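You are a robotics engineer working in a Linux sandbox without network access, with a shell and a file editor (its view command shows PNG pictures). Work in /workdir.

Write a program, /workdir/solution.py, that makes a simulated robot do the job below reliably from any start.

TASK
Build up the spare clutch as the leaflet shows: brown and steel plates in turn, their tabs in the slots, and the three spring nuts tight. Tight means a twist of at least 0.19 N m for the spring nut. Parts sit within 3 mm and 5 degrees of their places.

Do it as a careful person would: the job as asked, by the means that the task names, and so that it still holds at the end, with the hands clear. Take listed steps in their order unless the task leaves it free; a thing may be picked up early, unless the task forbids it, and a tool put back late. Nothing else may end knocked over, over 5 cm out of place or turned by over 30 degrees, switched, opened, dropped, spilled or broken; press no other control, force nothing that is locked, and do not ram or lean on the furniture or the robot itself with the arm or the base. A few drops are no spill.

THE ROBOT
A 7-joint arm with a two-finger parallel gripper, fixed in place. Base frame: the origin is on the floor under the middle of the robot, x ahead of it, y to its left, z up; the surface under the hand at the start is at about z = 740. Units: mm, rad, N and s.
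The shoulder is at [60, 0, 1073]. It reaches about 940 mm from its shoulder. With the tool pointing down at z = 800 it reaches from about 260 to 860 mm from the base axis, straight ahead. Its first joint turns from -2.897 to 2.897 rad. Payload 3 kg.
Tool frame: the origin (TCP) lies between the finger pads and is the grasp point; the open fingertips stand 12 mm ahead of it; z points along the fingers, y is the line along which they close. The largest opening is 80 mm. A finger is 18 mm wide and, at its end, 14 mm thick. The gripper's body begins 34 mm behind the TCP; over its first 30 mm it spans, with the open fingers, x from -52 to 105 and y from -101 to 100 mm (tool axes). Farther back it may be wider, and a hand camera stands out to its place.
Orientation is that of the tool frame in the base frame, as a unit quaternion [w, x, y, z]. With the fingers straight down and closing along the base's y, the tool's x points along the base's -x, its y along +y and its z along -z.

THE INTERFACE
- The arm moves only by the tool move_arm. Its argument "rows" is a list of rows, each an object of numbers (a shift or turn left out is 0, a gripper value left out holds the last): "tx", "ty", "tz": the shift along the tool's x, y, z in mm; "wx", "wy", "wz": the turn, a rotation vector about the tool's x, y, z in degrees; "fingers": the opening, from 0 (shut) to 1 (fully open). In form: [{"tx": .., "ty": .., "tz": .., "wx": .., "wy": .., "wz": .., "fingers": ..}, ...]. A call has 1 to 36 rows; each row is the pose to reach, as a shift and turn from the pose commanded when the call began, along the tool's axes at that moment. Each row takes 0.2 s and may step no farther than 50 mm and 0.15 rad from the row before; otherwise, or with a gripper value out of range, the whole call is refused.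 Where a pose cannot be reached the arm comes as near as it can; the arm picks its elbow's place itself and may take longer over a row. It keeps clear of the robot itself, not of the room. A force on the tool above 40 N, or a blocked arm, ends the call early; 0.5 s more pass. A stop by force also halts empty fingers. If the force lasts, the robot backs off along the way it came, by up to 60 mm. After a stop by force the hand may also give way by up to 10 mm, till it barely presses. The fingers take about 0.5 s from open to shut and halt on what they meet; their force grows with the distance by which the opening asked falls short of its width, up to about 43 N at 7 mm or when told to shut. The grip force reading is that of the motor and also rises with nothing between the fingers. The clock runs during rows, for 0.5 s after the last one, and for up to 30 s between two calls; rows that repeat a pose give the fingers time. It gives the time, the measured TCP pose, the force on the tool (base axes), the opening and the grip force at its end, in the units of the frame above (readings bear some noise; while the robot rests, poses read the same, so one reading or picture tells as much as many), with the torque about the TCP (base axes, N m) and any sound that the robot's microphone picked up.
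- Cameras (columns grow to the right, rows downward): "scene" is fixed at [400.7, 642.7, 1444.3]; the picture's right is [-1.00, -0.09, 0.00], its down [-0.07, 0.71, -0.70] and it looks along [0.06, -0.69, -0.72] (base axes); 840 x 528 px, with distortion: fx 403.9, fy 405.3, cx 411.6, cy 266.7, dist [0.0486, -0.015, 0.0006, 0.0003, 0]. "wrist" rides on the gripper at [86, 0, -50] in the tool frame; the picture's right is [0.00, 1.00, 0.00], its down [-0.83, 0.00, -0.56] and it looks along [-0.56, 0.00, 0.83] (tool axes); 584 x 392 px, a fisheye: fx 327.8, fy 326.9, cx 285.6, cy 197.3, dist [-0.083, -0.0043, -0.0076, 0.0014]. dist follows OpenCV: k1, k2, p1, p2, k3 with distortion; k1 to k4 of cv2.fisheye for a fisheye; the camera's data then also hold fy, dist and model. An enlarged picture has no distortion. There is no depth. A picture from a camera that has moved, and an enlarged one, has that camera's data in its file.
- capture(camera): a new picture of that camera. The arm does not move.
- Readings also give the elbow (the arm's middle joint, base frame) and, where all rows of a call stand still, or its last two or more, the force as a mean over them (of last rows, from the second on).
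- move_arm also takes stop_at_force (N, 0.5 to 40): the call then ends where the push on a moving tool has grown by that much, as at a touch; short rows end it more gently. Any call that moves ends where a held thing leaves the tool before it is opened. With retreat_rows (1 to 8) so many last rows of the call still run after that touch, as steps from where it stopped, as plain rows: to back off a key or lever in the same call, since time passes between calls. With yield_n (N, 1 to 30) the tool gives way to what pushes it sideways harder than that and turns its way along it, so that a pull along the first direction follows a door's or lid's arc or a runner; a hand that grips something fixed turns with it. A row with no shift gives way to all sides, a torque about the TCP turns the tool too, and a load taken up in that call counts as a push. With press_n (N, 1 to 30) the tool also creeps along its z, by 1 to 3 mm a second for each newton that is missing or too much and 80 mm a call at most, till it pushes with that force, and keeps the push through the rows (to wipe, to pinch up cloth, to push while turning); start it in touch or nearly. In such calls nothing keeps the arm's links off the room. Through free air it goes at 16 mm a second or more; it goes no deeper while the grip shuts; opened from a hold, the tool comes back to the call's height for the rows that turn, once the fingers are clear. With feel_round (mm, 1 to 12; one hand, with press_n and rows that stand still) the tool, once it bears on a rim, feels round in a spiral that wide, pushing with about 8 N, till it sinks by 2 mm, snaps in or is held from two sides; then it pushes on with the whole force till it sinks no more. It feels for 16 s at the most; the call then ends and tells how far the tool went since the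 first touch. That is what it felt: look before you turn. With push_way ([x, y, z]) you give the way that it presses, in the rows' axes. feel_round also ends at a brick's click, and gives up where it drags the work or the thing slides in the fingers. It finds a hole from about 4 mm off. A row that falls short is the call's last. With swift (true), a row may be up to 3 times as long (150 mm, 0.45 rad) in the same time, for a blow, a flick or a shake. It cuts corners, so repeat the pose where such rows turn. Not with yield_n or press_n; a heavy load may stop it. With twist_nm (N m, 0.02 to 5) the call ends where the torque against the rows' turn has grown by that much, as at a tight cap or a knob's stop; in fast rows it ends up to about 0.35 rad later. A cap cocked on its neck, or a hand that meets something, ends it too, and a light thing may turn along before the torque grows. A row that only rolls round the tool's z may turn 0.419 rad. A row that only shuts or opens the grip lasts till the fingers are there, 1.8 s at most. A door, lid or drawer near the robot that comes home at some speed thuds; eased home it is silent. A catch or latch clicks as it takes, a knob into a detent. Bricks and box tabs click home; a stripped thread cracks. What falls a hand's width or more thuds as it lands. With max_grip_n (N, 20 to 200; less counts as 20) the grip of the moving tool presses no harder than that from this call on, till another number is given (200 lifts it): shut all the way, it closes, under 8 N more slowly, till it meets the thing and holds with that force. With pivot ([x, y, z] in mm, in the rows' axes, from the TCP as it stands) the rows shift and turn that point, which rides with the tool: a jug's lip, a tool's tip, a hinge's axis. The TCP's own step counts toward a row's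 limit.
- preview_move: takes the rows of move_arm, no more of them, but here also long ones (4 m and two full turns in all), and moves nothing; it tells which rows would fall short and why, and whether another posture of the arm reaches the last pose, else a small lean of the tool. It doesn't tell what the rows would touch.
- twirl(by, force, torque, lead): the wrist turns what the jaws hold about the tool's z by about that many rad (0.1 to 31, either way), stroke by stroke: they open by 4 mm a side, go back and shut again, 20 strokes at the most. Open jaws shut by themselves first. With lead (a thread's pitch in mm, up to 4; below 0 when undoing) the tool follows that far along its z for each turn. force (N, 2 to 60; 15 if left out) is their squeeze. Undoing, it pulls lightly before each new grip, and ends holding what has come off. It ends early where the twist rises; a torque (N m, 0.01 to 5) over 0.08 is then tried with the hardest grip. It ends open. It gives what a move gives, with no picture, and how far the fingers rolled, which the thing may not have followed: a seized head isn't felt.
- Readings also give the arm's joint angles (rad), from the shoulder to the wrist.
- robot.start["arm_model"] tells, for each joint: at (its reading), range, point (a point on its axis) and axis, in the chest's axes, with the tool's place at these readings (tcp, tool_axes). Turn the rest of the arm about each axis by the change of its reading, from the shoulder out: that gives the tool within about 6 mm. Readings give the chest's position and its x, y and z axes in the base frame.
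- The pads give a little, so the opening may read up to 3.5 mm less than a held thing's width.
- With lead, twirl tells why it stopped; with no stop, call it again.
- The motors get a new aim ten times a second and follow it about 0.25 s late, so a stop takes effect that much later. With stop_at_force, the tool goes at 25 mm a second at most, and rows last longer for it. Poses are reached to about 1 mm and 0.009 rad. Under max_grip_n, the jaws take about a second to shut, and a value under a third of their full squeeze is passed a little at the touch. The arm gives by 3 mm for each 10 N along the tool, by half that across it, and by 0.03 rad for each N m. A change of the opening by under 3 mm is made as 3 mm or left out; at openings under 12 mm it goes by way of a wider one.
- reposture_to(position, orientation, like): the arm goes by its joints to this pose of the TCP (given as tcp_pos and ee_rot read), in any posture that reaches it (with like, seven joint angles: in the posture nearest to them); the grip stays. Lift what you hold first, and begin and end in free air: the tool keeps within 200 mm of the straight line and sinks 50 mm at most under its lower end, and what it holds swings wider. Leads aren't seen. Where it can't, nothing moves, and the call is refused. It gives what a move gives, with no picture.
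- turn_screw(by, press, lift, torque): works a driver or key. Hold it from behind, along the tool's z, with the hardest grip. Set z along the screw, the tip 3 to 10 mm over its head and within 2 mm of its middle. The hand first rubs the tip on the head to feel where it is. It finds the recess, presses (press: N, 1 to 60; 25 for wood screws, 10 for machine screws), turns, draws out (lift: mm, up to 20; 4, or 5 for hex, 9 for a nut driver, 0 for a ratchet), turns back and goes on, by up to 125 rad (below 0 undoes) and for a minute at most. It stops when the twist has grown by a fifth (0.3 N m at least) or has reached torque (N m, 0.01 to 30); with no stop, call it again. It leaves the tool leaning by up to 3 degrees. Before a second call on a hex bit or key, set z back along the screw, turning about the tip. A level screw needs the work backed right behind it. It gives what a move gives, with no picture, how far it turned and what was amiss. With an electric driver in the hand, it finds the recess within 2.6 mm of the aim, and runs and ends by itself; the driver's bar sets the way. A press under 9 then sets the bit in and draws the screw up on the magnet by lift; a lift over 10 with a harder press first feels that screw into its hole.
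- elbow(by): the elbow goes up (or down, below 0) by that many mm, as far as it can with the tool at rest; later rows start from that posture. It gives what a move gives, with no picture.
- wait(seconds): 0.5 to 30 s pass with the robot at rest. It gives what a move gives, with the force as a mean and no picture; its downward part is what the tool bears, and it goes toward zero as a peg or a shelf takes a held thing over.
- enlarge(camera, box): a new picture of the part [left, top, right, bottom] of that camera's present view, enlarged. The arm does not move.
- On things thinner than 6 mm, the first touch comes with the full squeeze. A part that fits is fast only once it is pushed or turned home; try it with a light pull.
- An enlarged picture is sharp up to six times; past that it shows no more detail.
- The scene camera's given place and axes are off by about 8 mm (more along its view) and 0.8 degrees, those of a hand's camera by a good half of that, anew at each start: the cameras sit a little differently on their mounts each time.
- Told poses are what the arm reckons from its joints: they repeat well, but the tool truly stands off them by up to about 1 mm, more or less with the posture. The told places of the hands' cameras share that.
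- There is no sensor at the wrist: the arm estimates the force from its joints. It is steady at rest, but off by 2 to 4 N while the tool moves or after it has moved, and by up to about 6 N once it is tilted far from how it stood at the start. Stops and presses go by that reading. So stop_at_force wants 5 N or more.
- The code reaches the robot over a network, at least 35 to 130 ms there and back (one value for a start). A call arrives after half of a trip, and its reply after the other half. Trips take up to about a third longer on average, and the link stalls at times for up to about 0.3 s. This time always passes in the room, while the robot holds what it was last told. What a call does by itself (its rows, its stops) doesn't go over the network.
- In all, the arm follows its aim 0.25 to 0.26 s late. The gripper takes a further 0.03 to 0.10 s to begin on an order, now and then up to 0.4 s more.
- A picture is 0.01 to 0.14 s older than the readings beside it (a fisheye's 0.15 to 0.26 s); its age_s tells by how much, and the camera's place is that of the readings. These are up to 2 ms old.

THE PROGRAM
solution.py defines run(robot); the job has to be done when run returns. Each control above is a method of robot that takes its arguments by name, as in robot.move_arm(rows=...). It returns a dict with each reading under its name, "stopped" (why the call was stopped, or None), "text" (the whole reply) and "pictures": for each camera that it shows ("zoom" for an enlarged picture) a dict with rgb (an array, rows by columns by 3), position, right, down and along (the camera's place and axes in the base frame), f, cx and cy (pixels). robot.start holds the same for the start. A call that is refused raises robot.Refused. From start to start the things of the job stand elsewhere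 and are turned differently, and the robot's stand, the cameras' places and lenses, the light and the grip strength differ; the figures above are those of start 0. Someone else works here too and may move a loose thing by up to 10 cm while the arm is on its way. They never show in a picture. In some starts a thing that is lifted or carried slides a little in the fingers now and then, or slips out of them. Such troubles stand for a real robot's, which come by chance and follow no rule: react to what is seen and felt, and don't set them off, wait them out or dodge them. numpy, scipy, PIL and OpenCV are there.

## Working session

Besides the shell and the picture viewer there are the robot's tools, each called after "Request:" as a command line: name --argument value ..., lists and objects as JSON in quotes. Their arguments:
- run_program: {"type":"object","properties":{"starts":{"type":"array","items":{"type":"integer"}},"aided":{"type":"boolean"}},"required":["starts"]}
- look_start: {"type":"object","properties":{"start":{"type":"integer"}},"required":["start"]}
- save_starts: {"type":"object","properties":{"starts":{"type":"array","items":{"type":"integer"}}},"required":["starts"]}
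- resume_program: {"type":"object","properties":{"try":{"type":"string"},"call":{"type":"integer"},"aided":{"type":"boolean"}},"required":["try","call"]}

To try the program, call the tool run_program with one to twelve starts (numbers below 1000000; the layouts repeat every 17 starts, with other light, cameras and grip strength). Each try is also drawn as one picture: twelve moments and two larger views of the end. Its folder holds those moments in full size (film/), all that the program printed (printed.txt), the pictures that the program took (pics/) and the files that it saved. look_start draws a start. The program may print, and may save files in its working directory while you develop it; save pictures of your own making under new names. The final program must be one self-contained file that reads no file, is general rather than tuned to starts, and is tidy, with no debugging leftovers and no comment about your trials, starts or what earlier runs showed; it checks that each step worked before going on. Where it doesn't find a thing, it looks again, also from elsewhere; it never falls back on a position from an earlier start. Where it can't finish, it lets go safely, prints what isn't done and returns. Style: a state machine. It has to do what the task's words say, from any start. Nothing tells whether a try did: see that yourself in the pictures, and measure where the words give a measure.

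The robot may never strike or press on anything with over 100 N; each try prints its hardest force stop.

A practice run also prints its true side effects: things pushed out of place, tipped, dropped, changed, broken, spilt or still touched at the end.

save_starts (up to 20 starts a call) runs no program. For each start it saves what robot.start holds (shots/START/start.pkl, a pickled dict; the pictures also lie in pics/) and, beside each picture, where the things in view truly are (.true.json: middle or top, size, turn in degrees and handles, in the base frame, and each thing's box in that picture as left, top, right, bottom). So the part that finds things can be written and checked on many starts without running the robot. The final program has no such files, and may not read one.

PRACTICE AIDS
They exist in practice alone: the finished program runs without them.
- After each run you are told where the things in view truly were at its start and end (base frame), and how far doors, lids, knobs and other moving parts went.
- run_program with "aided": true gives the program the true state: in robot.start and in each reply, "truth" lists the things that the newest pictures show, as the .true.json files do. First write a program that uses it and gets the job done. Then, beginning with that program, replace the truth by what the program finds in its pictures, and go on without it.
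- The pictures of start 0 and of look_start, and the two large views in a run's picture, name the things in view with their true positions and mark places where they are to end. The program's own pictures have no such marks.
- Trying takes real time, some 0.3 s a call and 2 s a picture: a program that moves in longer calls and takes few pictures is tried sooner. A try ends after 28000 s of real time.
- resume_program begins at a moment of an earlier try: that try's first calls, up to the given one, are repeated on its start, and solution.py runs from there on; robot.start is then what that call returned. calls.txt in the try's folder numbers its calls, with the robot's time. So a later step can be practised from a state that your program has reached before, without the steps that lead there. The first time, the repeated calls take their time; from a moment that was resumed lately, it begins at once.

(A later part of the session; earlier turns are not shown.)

```bash
cd /workdir; cat src/60_bench.py src/65_setup.py src/70_plan.py
```

```text
# ----------------------------------------------------------------------------------------------
# The bench: what is known of it, and moving and looking about on it
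# ----------------------------------------------------------------------------------------------

CRUISE = 55.0           # the least height over the table of anything that moves from place to place


class Bench:
    def __init__(self, robot):
        self.robot = robot
        self.arm = Arm(robot)
        self.eye = Eye(robot, self.arm)
        self.reaches, self.bearing = self.arm.kinematics.reaches, self.arm.kinematics.bearing
        self.table = self.basket = self.leaflet = self.plate_board = self.spring_board = None
        self.loose = []         # the parts that lie about, and the nut driver
        self.fitted = []        # the parts in the basket, in the leaflet's order
        self.held = None        # the part in the hand, with its pose in the tool's frame
        self.held_width = 0.0

    def things(self):
        return [self.basket, self.leaflet, self.plate_board, self.spring_board] + self.loose + self.fitted

    def terrain(self, *without):
        return terrain_of(self.table, *(thing for thing in self.things() if thing not in without))

    def put_basket(self, frame):
        """Notes the basket's new pose; what is fitted goes with it."""
        move = frame @ inverse(self.basket.frame)
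        self.basket, *self.fitted = [Thing(thing.shape, move @ thing.frame) for thing in [self.basket] + self.fitted]

    def carried_points(self, gap=None):
        points = hand_points(self.arm.gap, gap)
        return points if self.held is None else np.vstack([points, self.held.skin(5)])

    def travel(self, goal, gap=None):
        """Rises clear, goes across low over whatever stands in the way, and comes down at the goal.
        Where the leaflet or a wall is in the way, it keeps to the table's front."""
        terrain, points, table = self.terrain(), self.carried_points(gap), self.table
        start, detour = self.arm.pose, []
        for frame in (start, goal):
            x, y, z = apply(inverse(table.frame), frame[:3, 3])
            inner = (min(x, -110.0), np.clip(y, 260 - table.half[1], table.half[1] - 260), z)
            detour.append(pose(apply(table.frame, inner), frame[:3, :3]))
        for route in ([goal], detour + [goal]):
            frames = [start]
            for stop in route:
                frames += self.arm.path(frames[-1], stop, 30.0)
            clouds = (apply(frame, points) for frame in frames)
            lifts = [max(terrain.lift(cloud, 16) + 10, table.height + CRUISE - cloud[:, 2].min()) for cloud in clouds]
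            if max(lifts) < 220:
                break
        else:
            raise Setback("there is no free way")
        heights = np.array([frame[2, 3] for frame in frames])
        apart = np.abs(np.subtract.outer(range(len(frames)), range(len(frames))))
        clear = (heights + lifts - 25.0 * np.maximum(apart - 1, 0)).max(axis=1)
        frames = [raised(frame, max(0.0, lift)) for frame, lift in zip(frames, clear - heights)]
        self.arm.run(self.arm.path(start, frames[0], 25.0) + frames[1:] + self.arm.path(frames[-1], goal, 25.0), gap)

    def viewpoint(self, point, distance, slant, yaw=None, avoid=(), target=None):
        """A tool pose from which the camera sees the point from about that far, looking `slant` degrees
        off the vertical, near this yaw and well apart from the camera places to avoid."""
        terrain = self.terrain(target)
        hand = self.carried_points()
        spots = point + np.array([polar(5.0, angle) for angle in (0, 90, 180, 270)])
        yaw = self.bearing(point) if yaw is None else yaw
        options = []
        for swing, extra, stretch in itertools.product(range(-150, 181, 30), (0, 12, 24), (1.0, 1.25, 1.5)):
            rise = np.clip(34.0 - slant - extra, -6.0, 12.0)
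            frame = self.eye.aimed_at(point, distance * stretch, yaw + swing, 34.0 - slant - extra - rise, rise)
            eye = apply(frame, self.eye.mount[:3, 3])
            sameness = sum(max(0.0, 36.0 - angle_between(eye - point, other - point)) for other in avoid)
            options.append((abs(swing) / 60 + extra / 8 + 8 * (stretch - 1) + sameness / 4, frame, eye))
        best = (np.inf, None)
        for cost, frame, eye in sorted(options, key=lambda option: option[0]):
            if cost < best[0] and terrain.room(apply(frame, hand), 12.0) >= 8:
                cost += 12 * (1 - terrain.in_sight(eye, spots))
                if cost < best[0] and self.reaches(frame):
                    best = (cost, frame)
        if best[1] is None:
            raise Setback("there is no place to look from")
        return best[1]

    def look(self, point, radius, distance=150.0, slant=25.0, **options):
        """Goes where the camera sees the point well, and takes an enlarged picture."""
        self.travel(self.viewpoint(point, distance, slant, **options))
        return self.eye.zoom(point, radius)


def first_sight(bench):
    """Roughly where the basket stands: from the first pictures, else from new ones with the hand turned."""
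    robot, arm, eye = bench.robot, bench.arm, bench.eye
    scene, wrist = (robot.start["pictures"][camera] for camera in ("scene", "wrist"))
    views = [View(scene, camera_pose(scene)), eye.view_of(wrist)]
    for swing in (0, 60, -60, 120, None):
        for view in views:
            view.balance()
        score, centre = max((spot_basket(view) for view in views), key=lambda pair: pair[0])
        if score > 0.12:
            return centre
        if swing is not None:
            arm.go(pose(arm.position, hand_rotation(bench.bearing(arm.position) + swing)))
            scene = robot.capture(camera="scene")["pictures"]["scene"]
            views = [View(scene, camera_pose(scene)), eye.whole()]
    raise Setback("the basket is not to be seen")


def sight_fingers(bench):
    """The tool's pose as the camera sees it, and the quality of that fit."""
    arm = bench.arm
    view = bench.eye.zoom(apply(arm.pose, (0, 0, 2)), 72.0)
    from_above = pose(rotation=turn_onto(arm.position - view.eye, -UP))
    view.camera, view.tool = from_above @ view.camera, None
    frames = [raised(from_above @ arm.pose, height) for height in sorted(range(-26, 27), key=abs)]
    frame, quality = locate(fingers_shape(arm.gap), [view], frames, 20, 0.4, (3, 3, 3, 0.5, 0.5, 0.5), 6)
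    return inverse(view.camera) @ frame, quality


def calibrate_eye(bench, centre):
    """Finds the basket and the camera's true place on the hand, from several sides of the basket."""
    arm, eye = bench.arm, bench.eye
    bearing = bench.bearing(centre)
    arm.go(raised(arm.pose, max(0.0, 1000 - arm.position[2])), gap=FULL_GAP)
    for swing in (0, 40, -40):
        arm.go(eye.aimed_at(centre + 10 * UP, 300, bearing + swing, 5, 8))
        fingers, quality = sight_fingers(bench)
        if quality > 0.7:
            break
    else:
        raise Setback("the fingers are not to be made out")
    eye.mount = pose(-eye.mount[:3, :3] @ fingers[:3, 3], eye.mount[:3, :3])
    view = eye.whole()
    view.balance()
    eye.cast = view.cast
    score, centre = spot_basket(view)
    if score < 0.08:
        raise Setback("the basket is not where it seemed to be")
    aim, sightings = centre + 10 * UP, []
    frames = [pose(centre, turn(z=yaw)) for yaw in range(0, 360, 3)]
    for swing, pitch in ((0, 5), (-80, 15), (0, -15), (80, 15), (40, 0), (-40, 0), (-60, 10), (60, 10)):
        goal = eye.aimed_at(aim, 210, bearing + swing, pitch, 8)
        if not bench.reaches(goal):
            continue
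        arm.go(goal)
        view = eye.zoom(aim, 95)
        frame, quality = locate(BASKET, [view], frames, 30, 1.0, (5, 5, 5, 1, 1, 3), 4)
        if quality > 0.55:
            frames = [pose(frame[:3, 3], turn(z=heading(frame[:, 0])))]
            sightings.append((arm.pose, inverse(view.camera) @ frame))
        if len(sightings) == 4:
            mount, frame, misfits = calibrate(sightings, fingers, eye.mount)
            print('calib', mount[:3, 3], turn_vector(inverse(eye.mount) @ mount), frame[:3, 3], heading(frame[:, 0]), misfits)  # DEV
            if misfits.max() < 1.0:
                eye.mount, bench.basket = mount, Thing(BASKET, frame)
                return
            del sightings[misfits.argmax()]
    raise Setback("the basket is not to be made out")


def map_bench(bench):
    """Finds the table, the boards and the leaflet from high above."""
    arm, eye, basket = bench.arm, bench.eye, bench.basket.position
    floor = basket - BASKET_FLOOR * UP
    bearing, reach = bench.bearing(basket), flat_distance(basket, arm.kinematics.shoulder)
    views = []
    for swing in (0, 27, -27):
        place = polar(0.8 * reach, bearing + swing, floor[2] + 320) + arm.kinematics.shoulder * (1, 1, 0)
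        arm.go(pose(place, hand_rotation(bearing + 0.5 * swing, 0 if swing == 0 else 12)))
        views.append(eye.whole())
    bench.table = find_table(views, floor)
    (plates, plates_quality), (springs, springs_quality) = find_boards(views, bench.table)
    leaflet, leaflet_quality = find_leaflet(views[0], bench.table)
    print('map', bench.table.half, plates[:3, 3], plates_quality, springs[:3, 3], springs_quality, leaflet[:3, 3], leaflet_quality)  # DEV
    if min(plates_quality, springs_quality, leaflet_quality) < 0.5:
        raise Setback("the boards or the leaflet are not to be made out")
    bench.plate_board, bench.spring_board = Thing(PLATE_BOARD, plates), Thing(SPRING_BOARD, springs)
    bench.leaflet = Thing(LEAFLET, leaflet)


def lattice(bench, centre, offsets):
    """Points round a centre, row by row to and fro."""
    return [centre + bench.table.frame[:3, :3] @ (x, y, 0)
            for index, x in enumerate(offsets) for y in offsets[::1 if index % 2 else -1]]


def look_over(bench, points):
    """Pictures from above of the table round these points, or as near them as the hand can come."""
    views = []
    for point in points:
        for inward in (0, 50, 100):
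            aim = point + inward * unit((bench.arm.kinematics.shoulder - point) * (1, 1, 0))
            aim[2] = min(bench.terrain().height(aim), bench.table.height + 60)
            try:
                frame = bench.viewpoint(aim, 270, 5)
            except Setback:
                continue
            bench.travel(frame, FULL_GAP)
            views.append(bench.eye.zoom(aim, 125 + inward / 2))
            break
    return views


def missing(bench):
    """How many things of each shape are not known to be anywhere."""
    known = bench.loose + bench.fitted + [bench.held] * (bench.held is not None)
    return collections.Counter([DRIVER] + [step.shape for step in STEPS]) - collections.Counter(t.shape for t in known)


def take_stock(bench, views, phantoms=()):
    """Adds to the loose things those missing ones that the pictures show, but for known phantoms."""
    masked = [bench.basket, bench.leaflet, *bench.loose, *phantoms]
    bench.loose += find_loose(views, bench.table, bench.things(), missing(bench), masked)
    print('   stock', [(t.shape.name, t.position.round().tolist(), round(tilt_of(t.frame))) for t in bench.loose])  # DEV


def find_basket_again(bench):
    """Finds the basket from high above after it has been moved."""
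    arm, eye, old = bench.arm, bench.eye, bench.basket.frame
    arm.go(raised(arm.pose, max(0.0, old[2, 3] + 150 - arm.position[2])))
    bench.travel(bench.viewpoint(old[:3, 3], 340, 10))
    score, centre = spot_basket(eye.whole())
    if score < 0.08:
        raise BasketLost("the basket is not to be seen")
    bench.put_basket(pose(np.r_[centre[:2], old[2, 3]], old[:3, :3]))
    views = []
    for _ in range(2):
        views.append(bench.look(bench.basket.position + 15 * UP, 100, 240, 20, avoid=[view.eye for view in views]))
    frames = [bench.basket.frame @ pose(rotation=turn(z=yaw)) for yaw in range(-60, 61, 3)]
    frame, quality = locate(BASKET, views, frames, 30, 1.0, (5, 5, 1, 0.1, 0.1, 3), 4, within(bench.fitted))
    if quality < 0.45:
        raise BasketLost("the basket is not to be made out")
    bench.put_basket(pose(frame[:3, 3], turn(z=heading(frame[:, 0]))))


# ----------------------------------------------------------------------------------------------
# Choosing how to take a part and how to put it down
# ----------------------------------------------------------------------------------------------

RING_MIDDLE = (RING_INNER + RING_OUTER) / 2
STACK = 12.2
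SPRING_FOOT = STACK + COVER_THICKNESS
THREAD_START, NUT_SEAT = 40.0, SPRING_FOOT + 2 * SPRING_HALF

# The leaflet's steps: each part and its seat in the basket's frame.
STEPS = ([Thing(PUSHER, pose((BOSS_TOP + HEAD_HALF) * UP))]
         + [Thing(shape, pose(height * UP)) for shape, height in
            ((BROWN, -0.3), (STEEL, 2.5), (BROWN, 4.3), (STEEL, 7.3), (BROWN, 9.2), (COVER, STACK))]
         + [Thing(SPRING, pose(stud + (SPRING_FOOT + SPRING_HALF) * UP)) for stud in STUDS]
         + [Thing(NUT, pose(stud + THREAD_START * UP)) for stud in STUDS])

RINGS = (BROWN, STEEL)
GRIP_SYMMETRY = {BROWN: 60, STEEL: 60, COVER: 120, PUSHER: 15, SPRING: 15, NUT: 60}
SEAT_SYMMETRY = {**GRIP_SYMMETRY, NUT: 15}
RESTING_TILTS = {BROWN: (0,), STEEL: (0,), COVER: (0,), PUSHER: (46, 90, 180), SPRING: (0, 90), NUT: (0, 105, 180)}
ROOM_COST = {-1: math.inf, 0: 6.0, 1: 3.0, 2: 1.2, 4: 0.3, 8: 0.0, 16: 0.0}
RELEASE = 8.0           # by how much the fingers open to let go


class Grip:
    """A way to take a part: the tool's pose in the part's frame, the part's width between the pads, the
    opening with which to come, and how awkward all that is."""

    def __init__(self, tool, width, opening, cost):
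        self.tool, self.width, self.opening, self.cost = tool, width, opening, cost
        self.slant = angle_between(tool[:3, 2], -UP)


def pinches_flange(tool):
    """Whether pads at this pose in the nut's frame would close on its flange rather than its flats."""
    chord = np.outer(np.linspace(-7, 7, 15), np.cross(tool[:3, 1], UP))
    x, _, z = apply(inverse(tool), np.vstack([chord, chord + FLANGE_TOP * UP])).T
    return bool(((abs(x) < 10.2) & (z < FINGERTIP + 1.2)).any())


def grip_places(shape):
    """Where a part can be taken: a frame on it with y along the closing line, the part's width there,
    the angles at which the hand may stand about that line, and how awkward the place is."""
    if shape in RINGS:
        return [(pose(polar(RING_MIDDLE, 30 + aside), turn(z=30 + aside + side)), RING_OUTER - RING_INNER,
                 range(-20, 21, 10), abs(aside) / 10) for aside in (0, -10, 10) for side in (90, -90)]
    if shape is COVER:
        return [(pose(12.5 * UP, turn(z=spin)), 2 * KNOB_RADIUS, range(-40, 41, 10), 0.0) for spin in range(0, 120, 15)]
    all_round, (bottom, top) = range(-180, 180, 10), {PUSHER: (STEM_END, HEAD_HALF), NUT: (0, NUT_TOP),
                                                      SPRING: (-SPRING_HALF, SPRING_HALF)}[shape]
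    places = [(pose((top + bottom) / 2 * UP, turn(x=side)), top - bottom, range(0, GRIP_SYMMETRY[shape], 15), 3.0)
              for side in (90, -90)]
    if shape is NUT:
        places += [(pose(height * UP, turn(z=spin)), HEX_FLATS, range(-40, 41, 10) if spin else all_round, abs(spin) / 8 + cost)
                   for spin in (0, -12, 12, -24, 24) for height, cost in ((7.0, 0.0), (9.5, 2.0))]
        return places + [(pose(FLANGE_TOP / 2 * UP, turn(z=spin)), 2 * FLANGE_RADIUS, all_round, 3.0)
                         for spin in range(0, 60, 15)]
    radius, shift = (HEAD_RADIUS, 2.5) if shape is PUSHER else (SPRING_RADIUS, 4.5)
    across = [slant for slant in all_round if 45 < abs(slant) < 135]
    return places + [(pose(height * UP, turn(z=spin)), 2 * radius, across if spin else all_round, cost)
                     for height, cost in ((0, 0.0), (shift, 1.5), (-shift, 1.5)) for spin in (0, -5, 5)]


@functools.cache
def grips_of(shape):
    """The grips on a part, for one of the turns about its axis that are alike."""
    offsets, depths = (0, -3, 3, -5.5, 5.5), {3.5: 0.0, 2.0: 0.8}
    if shape in RINGS:
        offsets, depths = (0,), {3.0: 0.0, 1.5: 2.0, -0.7: 6.0}
    grips = []
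    for frame, width, slants, cost in grip_places(shape):
        for slant, offset, depth in itertools.product(slants, offsets, depths):
            tool = frame @ pose(rotation=hand_rotation(0, slant)) @ pose((-offset, 0, depth - FINGERTIP))
            if width != HEX_FLATS or not pinches_flange(tool):
                grips += [Grip(tool, width, width + spare, cost + extra + abs(offset) / 6 + depths[depth])
                          for spare, extra in ((14.0, 0.0), (8.0, 1.5))]
    return grips


def spins(frame, step):
    return [frame @ pose(rotation=turn(z=spin)) for spin in range(0, 360, step)]


def posture_cost(bench, tool):
    """Least for a hand that points down, with the wrist in the middle of its range."""
    pitch, roll = math.degrees(math.atan2(tool[2, 0], -tool[2, 2])), math.degrees(math.asin(np.clip(tool[2, 1], -1, 1)))
    if not (-36 < pitch < 52 and abs(roll) < 26):
        return math.inf
    swing = wrap(heading(tool[:3, 1]) - 90 - bench.bearing(tool[:3, 3]) - YAW_MIDDLE / 2)
    return abs(pitch) / 25 + abs(roll) / 10 + abs(swing) / 150


def cheapest(options, further, feasible=lambda option: True):
    """Of pairs of a cost and an option, the feasible one that costs least with its further cost."""
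    best = (math.inf, None)
    for cost, option in sorted(options, key=lambda pair: pair[0]):
        if cost >= best[0]:
            break
        cost += further(option)
        if cost < best[0] and feasible(option):
            best = (cost, option)
    return best


def plan_seating(bench, step, hold, width, near=None):
    """How to bring a part, held like this, to its seat, rather with the hand turned as in `near`: the
    cost, and the tool's pose at the seat with the height over it at which the part is let go."""
    terrain, points = bench.terrain(), hand_points(width + RELEASE, width)
    options = []
    for seat in spins(bench.basket.frame @ step.frame, SEAT_SYMMETRY[step.shape]):
        tool = seat @ inverse(hold)
        cost = posture_cost(bench, tool) + (0.0 if near is None else min(3.0, angle_between(tool[:3, 1], near[:3, 1]) / 5))
        if cost < math.inf:
            drop = max(0.0, terrain.lift(apply(tool, points)) + 1.0)
            if drop < (28.0 if step.shape in RINGS else 2.5):
                options.append((cost + drop / 4, (tool, drop)))
    return cheapest(options, lambda option: ROOM_COST[terrain.room(apply(raised(*option), points))],
                    lambda option: bench.reaches(raised(*option), raised(option[0], 60)))


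def plan_laying(hold, shape, below=math.inf):
    """How to lay a part, held like this, on level ground so that it comes to rest as nearly upright as
    can be: the cost, and the hand's pitch with the tool's height over the ground."""
    part = apply(hold, shape.edges[:, :3])
    options = []
    for pitch in (0, -10, 10, -20, 20, -31, 30, 40, 47):
        upward = np.array([math.sin(math.radians(pitch)), 0.0, -math.cos(math.radians(pitch))])
        tilt = angle_between(hold[:3, 2], upward)
        tilt = min(tilt, 180 - tilt) if shape is SPRING else tilt
        height = max(-(part @ upward).min(), 1.5 - (HAND_CORNERS @ upward).min())
        drop = height + (part @ upward).min()
        options += [(rest / 3 + abs(tilt - rest) / 5 + abs(pitch) / 40 + drop, (pitch, height))
                    for rest in RESTING_TILTS[shape] if rest < below and abs(tilt - rest) < 27 and drop < 5]
    return min(options, key=lambda pair: pair[0], default=(math.inf, None))


def plan_pick(bench, part, grips, sequel, *without):
    """The best of these grips on a part as it lies and the tool's pose for it, or None. The grips come
    as pairs with a further cost; `sequel` gives the cost of what is to follow with a grip."""
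    beside, around = bench.terrain(part, *without), bench.terrain(*without)
    sequel = functools.cache(sequel)
    options = []
    for frame, (cost, grip) in itertools.product(spins(part.frame, GRIP_SYMMETRY[part.shape]), grips):
        tool = frame @ grip.tool
        if tool[2, 2] < -0.55:
            options.append((cost + grip.cost + posture_cost(bench, tool), (grip, tool)))

    def further(option):
        grip, tool = option
        room = around.room(apply(tool, hand_points(grip.opening)))
        room = room if room < 0 else min(room, beside.room(apply(tool, hand_points(grip.width))))
        return math.inf if room < 0 else ROOM_COST[room] + sequel(grip)

    return cheapest(options, further, lambda option: bench.reaches(option[1], raised(option[1], 45)))[1]


def plan_to_fit(bench, part, step, *without):
    grips = [(grip.slant / 20, grip) for grip in grips_of(part.shape) if grip.slant < 45]
    return plan_pick(bench, part, grips, lambda grip: plan_seating(bench, step, inverse(grip.tool), grip.width)[0], *without)


def plan_to_lay(bench, part, below=math.inf, *without):
    """A grip with which the part can be laid down again so that it rests at a tilt below this."""
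    costs = ((plan_laying(inverse(grip.tool), part.shape, below)[0], grip) for grip in grips_of(part.shape))
    return plan_pick(bench, part, [pair for pair in costs if pair[0] < math.inf], lambda grip: 0.0, *without)


def plan_parking(bench):
    """The tool's pose at which to lay the held part on a free and handy spot."""
    arm, held, terrain = bench.arm, bench.held, bench.terrain()
    _, laying = plan_laying(held.frame, held.shape)
    pitch, height = laying or (0, max(FINGERTIP + 1.5, held.skin()[:, 2].max()))
    hand = hand_points(arm.gap + RELEASE)
    for margin in (60, 35, 10):
        spots = terrain.level_spots(held.shape.radius + margin)
        spots = spots[bench.table.inset(spots) > held.shape.radius + 50]
        costs = (np.linalg.norm(spots - arm.position, axis=1) / 200
                 + abs(np.linalg.norm((spots - arm.kinematics.shoulder)[:, :2], axis=1) - 520) / 100)
        options = []
        for index, swing in itertools.product(np.argsort(costs)[:120:4], range(-90, 151, 30)):
            rotation = hand_rotation(bench.bearing(spots[index]) + swing, pitch)
            tool = pose(spots[index] + height * UP - (rotation @ held.position) * (1, 1, 0), rotation)
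            options.append((costs[index] + abs(swing) / 150, tool))
        _, tool = cheapest(options, lambda tool: 0.0 if terrain.room(apply(tool, hand), 0.3) >= 8 else math.inf,
                           lambda tool: bench.reaches(tool, raised(tool, 45)))
        if tool is not None:
            return tool
    raise Setback("there is no free spot for the %s" % held.shape.name)


def lies_on(upper, lower):
    """Whether one thing lies over another, so that the other cannot be lifted straight up."""
    if flat_distance(upper.position, lower.position) > upper.shape.radius + lower.shape.radius:
        return False
    above, below = upper.skin(3), lower.skin(3)
    distances, nearest = spatial.cKDTree(above[:, :2]).query(below[:, :2], distance_upper_bound=0.8)
    shared = np.isfinite(distances)
    return shared.sum() > 12 and np.mean(above[nearest[shared], 2] - below[shared, 2]) > 0
```

```bash
cd /workdir; cat src/80_hands.py src/85_nuts.py
```

```text
# ----------------------------------------------------------------------------------------------
# Handling the parts
# ----------------------------------------------------------------------------------------------

HARD_GRIP, SOFT_GRIP = 200, 20
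TOUCH = 7.0             # the force that counts as a touch, N


class Lost(Setback):
    """A loose part is not where it was thought to be."""


class BasketLost(Setback):
    """The basket is not where it was thought to be."""


def misfit(shape, a, b):
    """How far apart two poses of a shape are, in mm and in degrees, turns that don't matter left out."""
    angle = angle_between(a[:3, 2], b[:3, 2])
    if shape in RINGS or shape is COVER:
        angle = max(angle, abs(wrap(heading((inverse(a) @ b)[:3, 0]), GRIP_SYMMETRY[shape])))
    return np.linalg.norm(a[:3, 3] - b[:3, 3]), angle


def inspect(bench, part):
    """Looks closely at a loose part from two sides, and gives it with the pose at which it lies."""
    shape, terrain = part.shape, bench.terrain(part)
    radius, distance, slant = (26, 150, 28) if is_small(shape) else (78, 200, 20)
    ground = np.r_[part.position[:2], terrain.height(part.position + polar(LOOKS[shape].radii[0], 45))]
    ground[2] = min(ground[2], part.position[2])
    views = []
    for _ in range(2):
        views.append(bench.look(part.position, radius, distance, slant, avoid=[view.eye for view in views], target=part))
    frame, quality = identify(shape, views, ground, 14, terrain.buries, part.frame)
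    debug('inspect', views, [(shape, frame)], quality, terrain.buries)  # DEV
    if quality < LEAST_QUALITY:
        raise Lost("the %s is not where it was" % shape.name)
    return Thing(shape, frame)


def pick(bench, part, grip, tool):
    """Takes the part, after a last look from just above it."""
    arm, shape, terrain = bench.arm, part.shape, bench.terrain(part)
    bench.travel(raised(tool, 35), grip.opening)
    view = bench.eye.zoom(part.position, shape.radius + 12)
    frame, quality = refine(shape, [view], part.frame, (1, 1, 0.5, 1, 1, 1), cover=terrain.buries)
    debug('pregrasp', [view], [(shape, frame)], quality, terrain.buries)  # DEV
    if quality < 0.8 * LEAST_QUALITY or misfit(shape, frame, part.frame)[0] > 3:
        raise Lost("the %s has moved" % shape.name)
    tool = shifted(tool, frame[:3, 3] - part.position)
    part_frame = pose(frame[:3, 3], part.frame[:3, :3])
    arm.go(raised(tool, 22))
    flush = shape in RINGS and apply(grip.tool, FINGERTIP * UP)[2] > 0
    arm.feel(raised(tool, -3.0 * flush), TOUCH)
    if arm.position[2] > tool[2, 3] + 2.5:
        raise Lost("the fingers met something on their way to the %s" % shape.name)
    arm.fingers(0, max_grip_n=SOFT_GRIP if shape is SPRING else HARD_GRIP)
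    print('   grip', shape.name, 'gap', arm.gap, 'of', grip.width, 'slant', round(grip.slant), 'tilt', round(angle_between(tool[:3, 2], -UP)), 'short', round(arm.position[2] - tool[2, 3], 1))  # DEV
    if not -3.5 < arm.gap - grip.width < 2.0:
        arm.fingers(grip.opening)
        raise Lost("the fingers missed the %s" % shape.name)
    bench.loose.remove(part)
    bench.held, bench.held_width = Thing(shape, inverse(arm.pose) @ part_frame), grip.width
    lift_off(bench, 30)
    if not holds(bench):
        raise Setback("the %s did not come with the fingers" % shape.name)


def lift_off(bench, height):
    bench.arm.go(raised(bench.arm.pose, height), stride=15.0)


def holds(bench):
    return bench.held is not None and bench.arm.gap > bench.held_width - 4.0


def sight_held(bench):
    """Measures how the part lies in the fingers. Gives the picture."""
    arm, shape = bench.arm, bench.held.shape
    if not holds(bench):
        raise Setback("the %s slipped out of the fingers" % shape.name)
    expected = arm.pose @ bench.held.frame
    view = bench.eye.zoom(expected[:3, 3], shape.radius + 14)
    slack, axes = (2, 1, 2, 3, 6, 3), arm.pose[:3, :3]
    fits = [refine(shape, [view], expected, slack, axes=axes)]
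    if fits[0][1] < 0.65:
        pad = arm.pose @ pose(6 * UP)
        frames = [pad @ pose((0, 0, slide), turn(y=swing)) @ inverse(pad) @ expected
                  for slide in (0, -4, 4, 8) for swing in (0, -8, 8, -16, 16, -26, 26, -38, 38)]
        fits += [refine(shape, [view], frame, slack, axes=axes)
                 for _, frame in search(shape, view, frames, 12, 0.4 if is_small(shape) else 0.8, 4)]
    frame, quality = max(fits, key=lambda fit: fit[1])
    debug('held', [view], [(shape, frame)], quality)  # DEV
    print('      moved in hand', np.round(axes.T @ (frame - expected)[:3, 3], 2), np.round(axes.T @ turn_vector(frame @ inverse(expected)), 1), 'gap', arm.gap)  # DEV
    if quality < 0.8 * LEAST_QUALITY:
        raise Setback("the %s is not to be made out in the fingers" % shape.name)
    # One picture tells a small part's distance poorly: unless it has slid, what was known of that stands.
    ray, shift = unit(expected[:3, 3] - view.eye), (frame - expected)[:3, 3]
    if is_small(shape) and np.linalg.norm(np.cross(ray, shift)) < 0.7 and abs(ray @ shift) < 2.0:
        frame = shifted(frame, -(ray @ shift) * ray)
    bench.held = Thing(shape, inverse(arm.pose) @ frame)
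    return view


def sight_basket(bench, view=None, *hiding):
    """Measures where the basket stands, as seen from where the hand is now. Gives the picture."""
    view = view or bench.eye.zoom(apply(bench.basket.frame, 18 * UP), 66)
    held = [Thing(bench.held.shape, view.tool @ bench.held.frame)] if bench.held else []
    cover = within(bench.fitted + held + list(hiding))
    known = raised(bench.basket.frame, bench.table.height + BASKET_FLOOR - bench.basket.position[2])
    fits = [refine(BASKET, [view], frame, (2, 2, 1, 0.1, 0.1, 1), spreads, cover)
            for frame, spreads in ((bench.basket.frame, (0.7, 0.5, 0.3, 0.2)), (known, (1.5, 1.0, 0.7, 0.5, 0.3, 0.2)))]
    if max(quality for _, quality in fits) < 0.58:
        frames = [known @ pose(rotation=turn(z=yaw)) for yaw in range(-12, 13, 3)]
        fits.append(locate(BASKET, [view], frames, 20, 1.0, (3, 3, 1, 0.1, 0.1, 2), 3, cover))
    frame, quality = max(fits, key=lambda fit: fit[1])
    debug('basket', [view], [(BASKET, frame)], quality, cover)  # DEV
    if quality < 0.5:
        raise BasketLost("the basket is not where it was")
    bench.put_basket(pose(frame[:3, 3], turn(z=heading(frame[:, 0]))))
    return view


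def let_go(bench):
    """Opens the fingers and draws them straight up."""
    bench.arm.fingers(bench.arm.gap + RELEASE + 1)
    bench.held = None
    lift_off(bench, 45)


def bring_to_seat(bench, step):
    """Puts the held part on its seat. Tells whether that can be done as it lies in the fingers."""
    arm, shape = bench.arm, step.shape
    entry = bench.terrain().lift(apply(bench.basket.frame @ step.frame, shape.skin), 4) + 2.5
    hover = STUD_TOP + (25 if shape in (SPRING, NUT) else 6) - step.skin()[:, 2].min()
    for attempt in range(7):
        _, plan = plan_seating(bench, step, bench.held.frame, bench.held_width, arm.pose if attempt else None)
        if plan is None:
            return False
        tool, drop = plan
        ready = raised(tool, max(entry, drop))
        off = np.linalg.norm(apply(ready, bench.held.position) - apply(arm.pose, bench.held.position))
        askew = np.linalg.norm(turn_vector(ready @ inverse(arm.pose)))
        print('      to seat: off %.2f askew %.2f drop %.1f entry %.1f' % (off, askew, drop, entry))  # DEV
        if attempt == 0 or askew > 8:
            bench.travel(raised(tool, hover))
            view = sight_held(bench)
            sight_basket(bench, None if is_small(shape) else view)
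        elif off < 1.0 and askew < (3.0 if is_small(shape) else 1.0):
            break
        else:
            arm.go(ready, stride=8.0)
            sight_held(bench)
    else:
        raise Setback("the %s does not stay still in the fingers" % shape.name)
    arm.go(ready, stride=8.0)
    if entry > drop:
        arm.feel(raised(tool, drop - 1.0), TOUCH)
        short = arm.position[2] - raised(tool, drop)[2, 3]
        print('      seated short by %.1f' % short, arm.force, arm.reply['stopped'] is not None)  # DEV
        if short > 2.5:
            raise Setback("the %s caught on its way to its seat" % shape.name)
    let_go(bench)
    return True


def check_seated(bench, step):
    """Looks into the basket. Gives the part as it lies at its seat, or None if it doesn't."""
    shape, seat = step.shape, bench.basket.frame @ step.frame
    bench.travel(bench.viewpoint(seat[:3, 3], 170, 20, heading(-bench.arm.pose[:3, 0])))
    view = sight_basket(bench, None, Thing(shape, seat))
    seat = bench.basket.frame @ step.frame
    if is_small(shape):
        view = bench.eye.zoom(seat[:3, 3], 24)
    cover = within([bench.basket] + bench.fitted[6:])
    frames = [seat @ pose(rotation=turn(z=spin)) for spin in (range(0, 60, 6) if shape is NUT else (0,))]
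    frame = pose(seat[:3, 3], search(shape, view, frames, 2, 0.4)[0][1][:3, :3])
    frame, quality = refine(shape, [view], frame, (1, 1, 1, 2, 2, 2), cover=cover)
    off, askew = misfit(shape, seat, frame)
    debug('check', [view], [(shape, frame)], quality, cover)  # DEV
    print('      check off %.2f askew %.2f' % (off, askew), (inverse(seat) @ frame)[:3, 3].round(2))  # DEV
    if quality < 0.4 or off > 2.8 or askew > 5:
        return None
    return Thing(shape, frame if shape is NUT else seat)


def park(bench):
    """Lays the held part on a free spot. Gives it as it is expected to lie there."""
    arm = bench.arm
    bench.travel(raised(plan_parking(bench), 30))
    sight_held(bench)
    tool = plan_parking(bench)
    bench.travel(raised(tool, 12))
    arm.feel(raised(tool, 0.5), TOUCH)
    part = Thing(bench.held.shape, arm.pose @ bench.held.frame)
    bench.loose.append(part)
    let_go(bench)
    return part


# ----------------------------------------------------------------------------------------------
# Screwing the nuts down
# ----------------------------------------------------------------------------------------------

STROKE = 240.0          # a multiple of 60 degrees, so that the pads meet flats again
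NUT_OPENING = 18.0
SEATED_TWIST, MOST_TWIST = 0.3, 0.55


def stud_frame(bench, index):
    return bench.basket.frame @ pose(STUDS[index])


def sight_nut(bench, index):
    """Looks at a nut on its stud from just above. Gives its height over the basket's floor, and the
    heading of one of its corners."""
    foot = stud_frame(bench, index)
    above = raised(pose(foot[:3, 3], hand_rotation(bench.bearing(foot[:3, 3]) + YAW_MIDDLE)), STUD_TOP + 42)
    bench.travel(above, NUT_OPENING)
    sight_basket(bench)
    foot = stud_frame(bench, index)
    view = bench.eye.zoom(foot[:3, 3] + 43 * UP, 20)
    frames = [foot @ pose(height * UP, turn(z=spin)) for height in np.arange(34.0, 47.0) for spin in range(0, 60, 6)]
    cover = within([bench.basket])
    fits = [refine(NUT, [view], frame, (0.2, 0.2, 2, 0.5, 0.5, 5), (0.7, 0.5, 0.3, 0.2), cover)
            for _, frame in search(NUT, view, frames, 0.4, 0.4, 4)]
    frame, quality = max(fits, key=lambda fit: fit[1])
    debug('nut', [view], [(NUT, frame)], quality, cover)  # DEV
    print('      nut at', (inverse(foot) @ frame)[:3, 3].round(2), 'yaw %.1f' % wrap(heading(frame[:, 0]), 60))  # DEV
    if quality < 0.4:
        raise Setback("the nut is not to be made out on its stud")
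    return frame[2, 3] - foot[2, 3], heading(frame[:, 0])


def grip_nut(bench, index, height, corner, lead):
    """Takes the nut by two flats, with the wrist this far round from the middle of its range."""
    arm, foot = bench.arm, stud_frame(bench, index)[:3, 3]
    yaw = bench.bearing(foot) + YAW_MIDDLE + lead
    tool = pose(foot + (height + FLANGE_TOP + 1.8 + FINGERTIP) * UP, hand_rotation(yaw + wrap(corner - yaw, 60)))
    arm.go(raised(tool, 14), NUT_OPENING)
    arm.feel(tool, TOUCH)
    if arm.position[2] > tool[2, 3] + 2.5:
        raise Setback("the fingers met something on their way to the nut")
    shut_on_nut(arm)


def shut_on_nut(arm):
    arm.fingers(0, max_grip_n=HARD_GRIP)
    if not -2.0 < arm.gap - HEX_FLATS < 2.5:
        raise Setback("the fingers missed the nut")


def run_down(arm, strokes):
    """Turns the gripped nut stroke by stroke, till the twist rises."""
    for stroke in range(strokes):
        if stroke:
            arm.fingers(NUT_OPENING)
            arm.roll(-STROKE, 22.0)
            shut_on_nut(arm)
        done = arm.roll(STROKE, 16.0, twist_nm=SEATED_TWIST)
        print('      stroke', done, arm.gap, arm.force, arm.position, arm.reply['torque'], 'yaw %.1f' % arm.kinematics.split(arm.pose)[0])  # DEV
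        if not done:
            return


def tighten(arm):
    """Turns the gripped nut on till it stands against the hardest grip: then its corners force the
    fingers apart, which takes well over the twist that is asked. Tells whether that came about."""
    shut = arm.gap
    for _ in range(8):
        done = arm.roll(18.0, 3.0, twist_nm=MOST_TWIST)
        print('      tighten', done, arm.gap, arm.force, arm.reply['torque'], arm.reply['grasp_force'], 'yaw %.1f' % arm.kinematics.split(arm.pose)[0])  # DEV
        if not done or arm.gap > shut + 0.45:
            return True
    return False
```

```bash
cd /workdir; cat src/90_job.py src/95_dev.py build.py show.py summ.py
```

```text
# ----------------------------------------------------------------------------------------------
# The job, as a state machine: each state is a method that gives the next state
# ----------------------------------------------------------------------------------------------

MOST_SETBACKS = 8       # in any one step of the leaflet
MOST_TRIES = 14         # picks or rounds of screwing in any one step


class Job:
    def __init__(self, robot):
        self.bench = Bench(robot)
        self.part = None                # the loose part that is being dealt with
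        self.plan = None                # the grip on it and the tool's pose for that
        self.tight = 0                  # how many nuts are tight
        self.places = []                # lists of points still to be searched for a missing part
        self.lost = []                  # parts that were not where they were thought to be
        self.setback, self.failed = None, None
        self.counts = collections.Counter()

    @property
    def step(self):
        return STEPS[len(self.bench.fitted)]

    def count(self, what):
        """Counts an event of the present step, and tells how often it has happened."""
        key = what, len(self.bench.fitted), self.tight
        self.counts[key] += 1
        return self.counts[key]

    def run(self):
        state = self.calibrate
        while state is not None:
            trace(self, state)  # DEV
            try:
                state = state()
            except (Setback, self.bench.robot.Refused) as setback:
                print("Setback: %s." % setback)
                if state == self.give_up:
                    return
                if state != self.recover:
                    self.setback, self.failed = setback, state
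                state = self.recover if self.count("setback") <= MOST_SETBACKS else self.give_up

    def calibrate(self):
        calibrate_eye(self.bench, first_sight(self.bench))
        return self.map

    def map(self):
        map_bench(self.bench)
        return self.survey

    def survey(self):
        """Looks over both boards and round them for all loose things."""
        bench = self.bench
        plates = look_over(bench, lattice(bench, bench.plate_board.position, (-75, 75)))
        springs = look_over(bench, lattice(bench, bench.spring_board.position, (-175, 0, 175)))
        bench.plate_board, bench.spring_board = (
            Thing(board.shape, refine(board.shape, views, board.frame, (3, 3, 1, 0.1, 0.1, 1), (3, 2, 1.5, 1, 0.7, 0.5))[0])
            for board, views in ((bench.plate_board, plates), (bench.spring_board, springs)))
        bench.loose = []
        take_stock(bench, plates + springs, self.phantoms())
        return self.choose

    def phantoms(self):
        """What was twice taken for a part at the same place, and was none."""
        return [a for a, b in itertools.combinations(self.lost, 2) if np.linalg.norm(a.position - b.position) < 8]

    def search(self):
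        """Looks at the next of the places where a missing part may be."""
        take_stock(self.bench, look_over(self.bench, self.places.pop(0)), self.phantoms())
        if not set(missing(self.bench)) - {DRIVER}:
            self.places = []
        return self.search if self.places else self.choose

    def widen_search(self):
        bench = self.bench
        attempt = self.count("search")
        if attempt > 4:
            return self.give_up
        if attempt % 2:
            return self.survey
        rows = [[apply(bench.table.frame, (x, y, 0)) for x in np.arange(80 - bench.table.half[0], 150, 150)]
                for y in np.arange(90 - bench.table.half[1], bench.table.half[1], 165)]
        self.places = [a + b[::-1] for a, b in zip(rows[::2], rows[1::2] + [[]])]
        return self.search

    def choose(self):
        bench = self.bench
        if sum(part.shape is NUT for part in bench.fitted) > self.tight:
            return self.screw
        if len(bench.fitted) == len(STEPS):
            return self.finish
        parts = [part for part in bench.loose if part.shape is self.step.shape]
        if not parts:
            return self.widen_search
        self.part = min(parts, key=lambda part: flat_distance(part.position, bench.basket.position))
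        return self.inspect

    def inspect(self):
        bench = self.bench
        if self.count("try") > MOST_TRIES:
            return self.give_up
        part = inspect(bench, self.part)
        bench.loose[bench.loose.index(self.part)] = self.part = part
        others = [other for other in bench.loose if other is not part and other.shape is not DRIVER]
        for other in others:
            if lies_on(other, part):
                self.part = other
                return self.inspect
        self.plan = plan_to_fit(bench, part, self.step) if part.shape is self.step.shape else None
        if self.plan:
            return self.pick_to_fit
        self.plan = plan_to_lay(bench, part, tilt_of(part.frame) - 25) or plan_to_lay(bench, part)
        if self.plan:
            return self.pick_to_park
        raise Setback("there is no way to take the %s" % part.shape.name)

    def pick_to_fit(self):
        pick(self.bench, self.part, *self.plan)
        return self.fit

    def pick_to_park(self):
        pick(self.bench, self.part, *self.plan)
        return self.park

    def park(self):
        self.part = park(self.bench)
        return self.inspect if self.part.shape is self.step.shape else self.choose

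    def fit(self):
        return self.check if bring_to_seat(self.bench, self.step) else self.park

    def check(self):
        part = check_seated(self.bench, self.step)
        if part is None:
            raise Setback("the %s is not in its seat" % self.step.shape.name)
        self.bench.fitted.append(part)
        return self.choose

    def screw(self):
        bench, arm = self.bench, self.bench.arm
        if self.count("try") > MOST_TRIES:
            return self.give_up
        height, corner = sight_nut(bench, self.tight)
        seated = height < NUT_SEAT + 0.8
        grip_nut(bench, self.tight, height, corner, 60 if seated else STROKE / 2)
        if not seated:
            run_down(arm, 4)
        elif tighten(arm):
            self.tight += 1
        arm.fingers(NUT_OPENING)
        lift_off(bench, 20)
        return self.choose

    def recover(self):
        """Gets the hand clear after a setback, and decides where to take up the work."""
        bench, arm = self.bench, self.bench.arm
        arm.wait()
        if self.failed in (self.calibrate, self.map):
            return self.failed
        if self.failed == self.screw:
            arm.fingers(NUT_OPENING)
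        dropped = bench.held is not None and not holds(bench)
        if dropped:
            where, bench.held = apply(arm.pose, bench.held.position), None
        lift_off(bench, max(5.0, bench.table.height + BASKET_FLOOR + STUD_TOP + 30 - arm.position[2]))
        if isinstance(self.setback, BasketLost):
            find_basket_again(bench)
        if bench.held is not None:
            return self.fit if self.failed in (self.pick_to_fit, self.fit) and self.count("refit") < 4 else self.park
        if isinstance(self.setback, Lost):
            bench.loose.remove(self.part)
            self.lost.append(self.part)
            where = self.part.position
        elif self.failed == self.check:
            where = bench.basket.position
        elif not dropped:
            return self.choose
        self.places = [lattice(bench, where, (-45, 45)), lattice(bench, where, (-150, 0, 150))]
        if STRICT and self.failed == self.check: return None  # DEV
        return self.search

    def finish(self):
        lift_off(self.bench, 120)
        print("The clutch is built and its three nuts are tight.")

    def give_up(self):
        bench = self.bench
        left = [step.shape.name for step in STEPS[len(bench.fitted):]]
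        print("Not done: %d of 3 nuts are tight; still to be fitted: %s." % (self.tight, ", ".join(left) or "nothing"))
        if holds(bench):
            park(bench)
        bench.arm.fingers(bench.arm.gap + RELEASE)
        lift_off(bench, 80)


def run(robot):
    robot = Dev(robot)  # DEV
    try:  # DEV
        Job(robot).run()
    finally:  # DEV
        robot.save()  # DEV


import pickle, time, os
np.set_printoptions(precision=2, suppress=True, linewidth=200)
VERBOSE = False
STRICT = True
LOG = dict(views=[], states=[], fits=[], calls=[])
_view_of = Eye.view_of
def view_of(self, picture):
    v = _view_of(self, picture); v.number = len(LOG['views'])
    LOG['views'].append(dict(lens=v.lens, camera=v.camera, tool=v.tool, gap=v.gap, cast=v.cast, call=Dev.calls, truth=Dev.truth,
                             jpg=cv2.imencode('.jpg', np.asarray(picture['rgb'])[..., ::-1], [cv2.IMWRITE_JPEG_QUALITY, 97, cv2.IMWRITE_JPEG_SAMPLING_FACTOR, cv2.IMWRITE_JPEG_SAMPLING_FACTOR_444])[1]))
    return v
Eye.view_of = view_of
class Dev:
    calls = 0; truth = None; now = 0
    def __init__(s, robot): s._r = robot; s.start = robot.start; s.Refused = robot.Refused
    def __getattr__(s, n):
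        f = getattr(s._r, n)
        def g(**kw):
            r = f(**kw); Dev.calls += 1; Dev.now = r.get('time', Dev.now)
            if r.get('pictures'): Dev.truth = r.get('truth')
            LOG['calls'].append((n, kw, {k: v for k, v in r.items() if k not in ('pictures',)}))
            for l in r['text'].split('\n'):
                if any(w in l for w in ('sound', 'heard', 'thud', 'click', 'crack', 'left the tool', 'fell short')): print('   !!', Dev.calls, n, l[:200])
            return r
        return g
    def save(s):
        LOG['start'] = {k: v for k, v in s.start.items() if k != 'pictures'}
        pickle.dump(LOG, open('log.pkl', 'wb'))
TRUE_NAME = {'pusher': 'pusher', 'spring': 'red', 'nut': 'spring nut', 'pressure plate': 'pressure', 'brown plate': 'brown', 'steel plate': 'steel', 'basket': 'basket'}
def debug(tag, views, items, quality, cover=None):
    shape, frame = items[0]; text = ''
    truth = LOG['views'][views[-1].number]['truth']
    if truth:
        mid = apply(frame, sum(shape.bounds) / 2 if shape is not BASKET else (0, 0, 1))
        c = [t for t in truth if TRUE_NAME[shape.name] in t['name'] and 'board' not in t['name']]
        if c:
            t = min(c, key=lambda t: np.linalg.norm(mid - t['centre'])); text = 'err %s tilt %s yaw %s' % ((mid - t['centre']).round(1), t['tilt'], t['yaw'])
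    LOG['fits'].append((tag, [v.number for v in views], shape.name, frame, quality, [visible_edges(shape, frame, v, cover)[0].astype(np.float32) for v in views]))
    print('    #%d %s %s v%d q %.2f %s tilt %.1f yaw %.1f %s' % (len(LOG['fits']) - 1, tag, shape.name, views[-1].number, quality, frame[:3, 3].round(1), tilt_of(frame), heading(frame[:, 0]), text))
def trace(job, state):
    b = job.bench; pack = lambda t: None if t is None else (t.shape.name, t.frame)
    LOG['states'].append(dict(state=state.__name__, call=Dev.calls, views=len(LOG['views']), mount=b.eye.mount, cast=b.eye.cast, lens=b.eye.lens, size=b.eye.size, table=b.table and (b.table.frame, b.table.half),
        fixed=[pack(t) for t in (b.basket, b.leaflet, b.plate_board, b.spring_board)], loose=[pack(t) for t in b.loose], fitted=[pack(t) for t in b.fitted], held=pack(b.held), held_width=b.held_width, part=pack(job.part), tight=job.tight, reply={k: v for k, v in b.arm.reply.items() if k != 'pictures'}))
    if state.__name__ != 'choose': print('[%d] %s step %d call %d t %.0f cpu %.0f' % (len(LOG['states']) - 1, state.__name__, len(b.fitted), Dev.calls, Dev.now, time.process_time()))
import sys,glob,re
def source(upto='99'):
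    return ''.join(open(f).read() for f in sorted(glob.glob('/workdir/src/*.py')) if f.split('/')[-1][:2]<=upto)
def load(upto='99'):
    import types
    m=types.ModuleType('sol'); sys.modules['sol']=m; src=source(upto); open('/workdir/tmp/sol_src.py','w').write(src)
    exec(compile(src,'/workdir/tmp/sol_src.py','exec'),m.__dict__); return m
def final():
    src=''.join(l for l in source('94').splitlines(True) if not l.rstrip().endswith('# DEV'))
    return src.replace('        Job(robot).run()','    Job(robot).run()').rstrip()+'\n'
if __name__=='__main__':
    if sys.argv[1:]==['final']: src=final()
    else:
        src=source(sys.argv[1] if len(sys.argv)>1 else '99')
        for f in sys.argv[2:]: src+='\n\n'+open(f).read()
    open('/workdir/solution.py','w').write(src); compile(src,'solution.py','exec'); print(len(src.split('\n')),'lines')
# python3 show.py RUN COLS SIZE fit#... | vN ; draws logged fits
from dev import *
import sys
def load_log(run):
    f=sorted(glob.glob(f'/workdir/runs/{run}*/log.pkl'))[-1]; return pickle.load(open(f,'rb'))
def view(L,i):
    d=L['views'][i]; v=S.View(dict(d['lens'],rgb=cv2.imdecode(d['jpg'],1)[...,::-1]),d['camera'],d['tool'],d['gap'],d['cast']); v.number=i; return v
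SHAPES={x.name:x for x in list(S.LOOKS)+[S.BASKET,S.LEAFLET,S.PLATE_BOARD,S.SPRING_BOARD]}
def bench_at(L,k):
    st=L['states'][k]; b=S.Bench.__new__(S.Bench); un=lambda t: t and S.Thing(SHAPES[t[0]],t[1])
    b.arm=S.Arm.__new__(S.Arm); b.arm.kinematics=S.Kinematics(L['start']); b.arm.read(st['reply'])
    b.reaches,b.bearing=b.arm.kinematics.reaches,b.arm.kinematics.bearing
    b.eye=S.Eye.__new__(S.Eye); b.eye.arm=b.arm; b.eye.mount,b.eye.cast,b.eye.lens,b.eye.size=st['mount'],st['cast'],st['lens'],st['size']
    b.table=S.Table(*st['table']); b.basket,b.leaflet,b.plate_board,b.spring_board=map(un,st['fixed'])
    b.loose,b.fitted,b.held,b.held_width=list(map(un,st['loose'])),list(map(un,st['fitted'])),un(st['held']),st['held_width']
    part=st['part'] and next((t for t in b.loose if np.allclose(t.frame,st['part'][1])),un(st['part']))
    return b,part
def label(im,t): cv2.putText(im,t,(5,int(im.shape[0]*.06)),0,im.shape[0]/700,(0,255,255),max(1,im.shape[0]//350)); return im
if __name__=='__main__':
    L=load_log(sys.argv[1]); ims=[]
    for a in sys.argv[4:]:
        if a[0]=='v':
            r=[int(x) for x in a[1:].split('-')]
            ims+=[label(bgr(view(L,i)),'v%d'%i) for i in range(r[0],r[-1]+1)]; continue
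        tag,nums,name,frame,q,pts=L['fits'][int(a)]
        for i,P in zip(nums,pts):
            v=view(L,i); im=bgr(v)
            for p in v.project(P): cv2.circle(im,(int(p[0]*8),int(p[1]*8)),9,(0,255,255),-1,cv2.LINE_AA,3)
            ims.append(label(im,'#%s %s v%d q%.2f'%(a,tag,i,q)))
    mont(ims,'tmp/m.png',int(sys.argv[2]),int(sys.argv[3]),gain=False)
import sys,glob,re
for d in sorted(glob.glob(f'/workdir/runs/{sys.argv[1]}*'),key=lambda d:int(d.split('start')[-1])):
    L=open(d+'/printed.txt').read().split('\n'); n=int(d.split('start')[-1])
    print('==',d.split('/')[-1],'layout',n%17,'|',[l for l in L if l.strip()][-1][:70])
    st=''; last=None
    for l in L:
        if l.startswith('['): st=l
        hit=l.startswith('Setback') or '!!' in l or 'Error' in l
        if 'moved in hand' in l:
            v=[float(x) for x in re.findall(r'-?\d+\.\d*',l)]
            hit=max(map(abs,v[:3]))>1.6 or max(map(abs,v[3:6]))>4
        if 'seated short' in l: hit=float(l.split()[3])>0.8
        if 'check off' in l: hit=float(l.split()[2])>1.5 or float(l.split()[4])>3.5
        if re.search(r'#\d+ ',l): hit=float(re.search(r' q (\S+)',l).group(1))<0.5
        if hit and l!=last: print('   ',' '.join(st.split()[:6]),'|',l.strip()[:125]); last=l
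```

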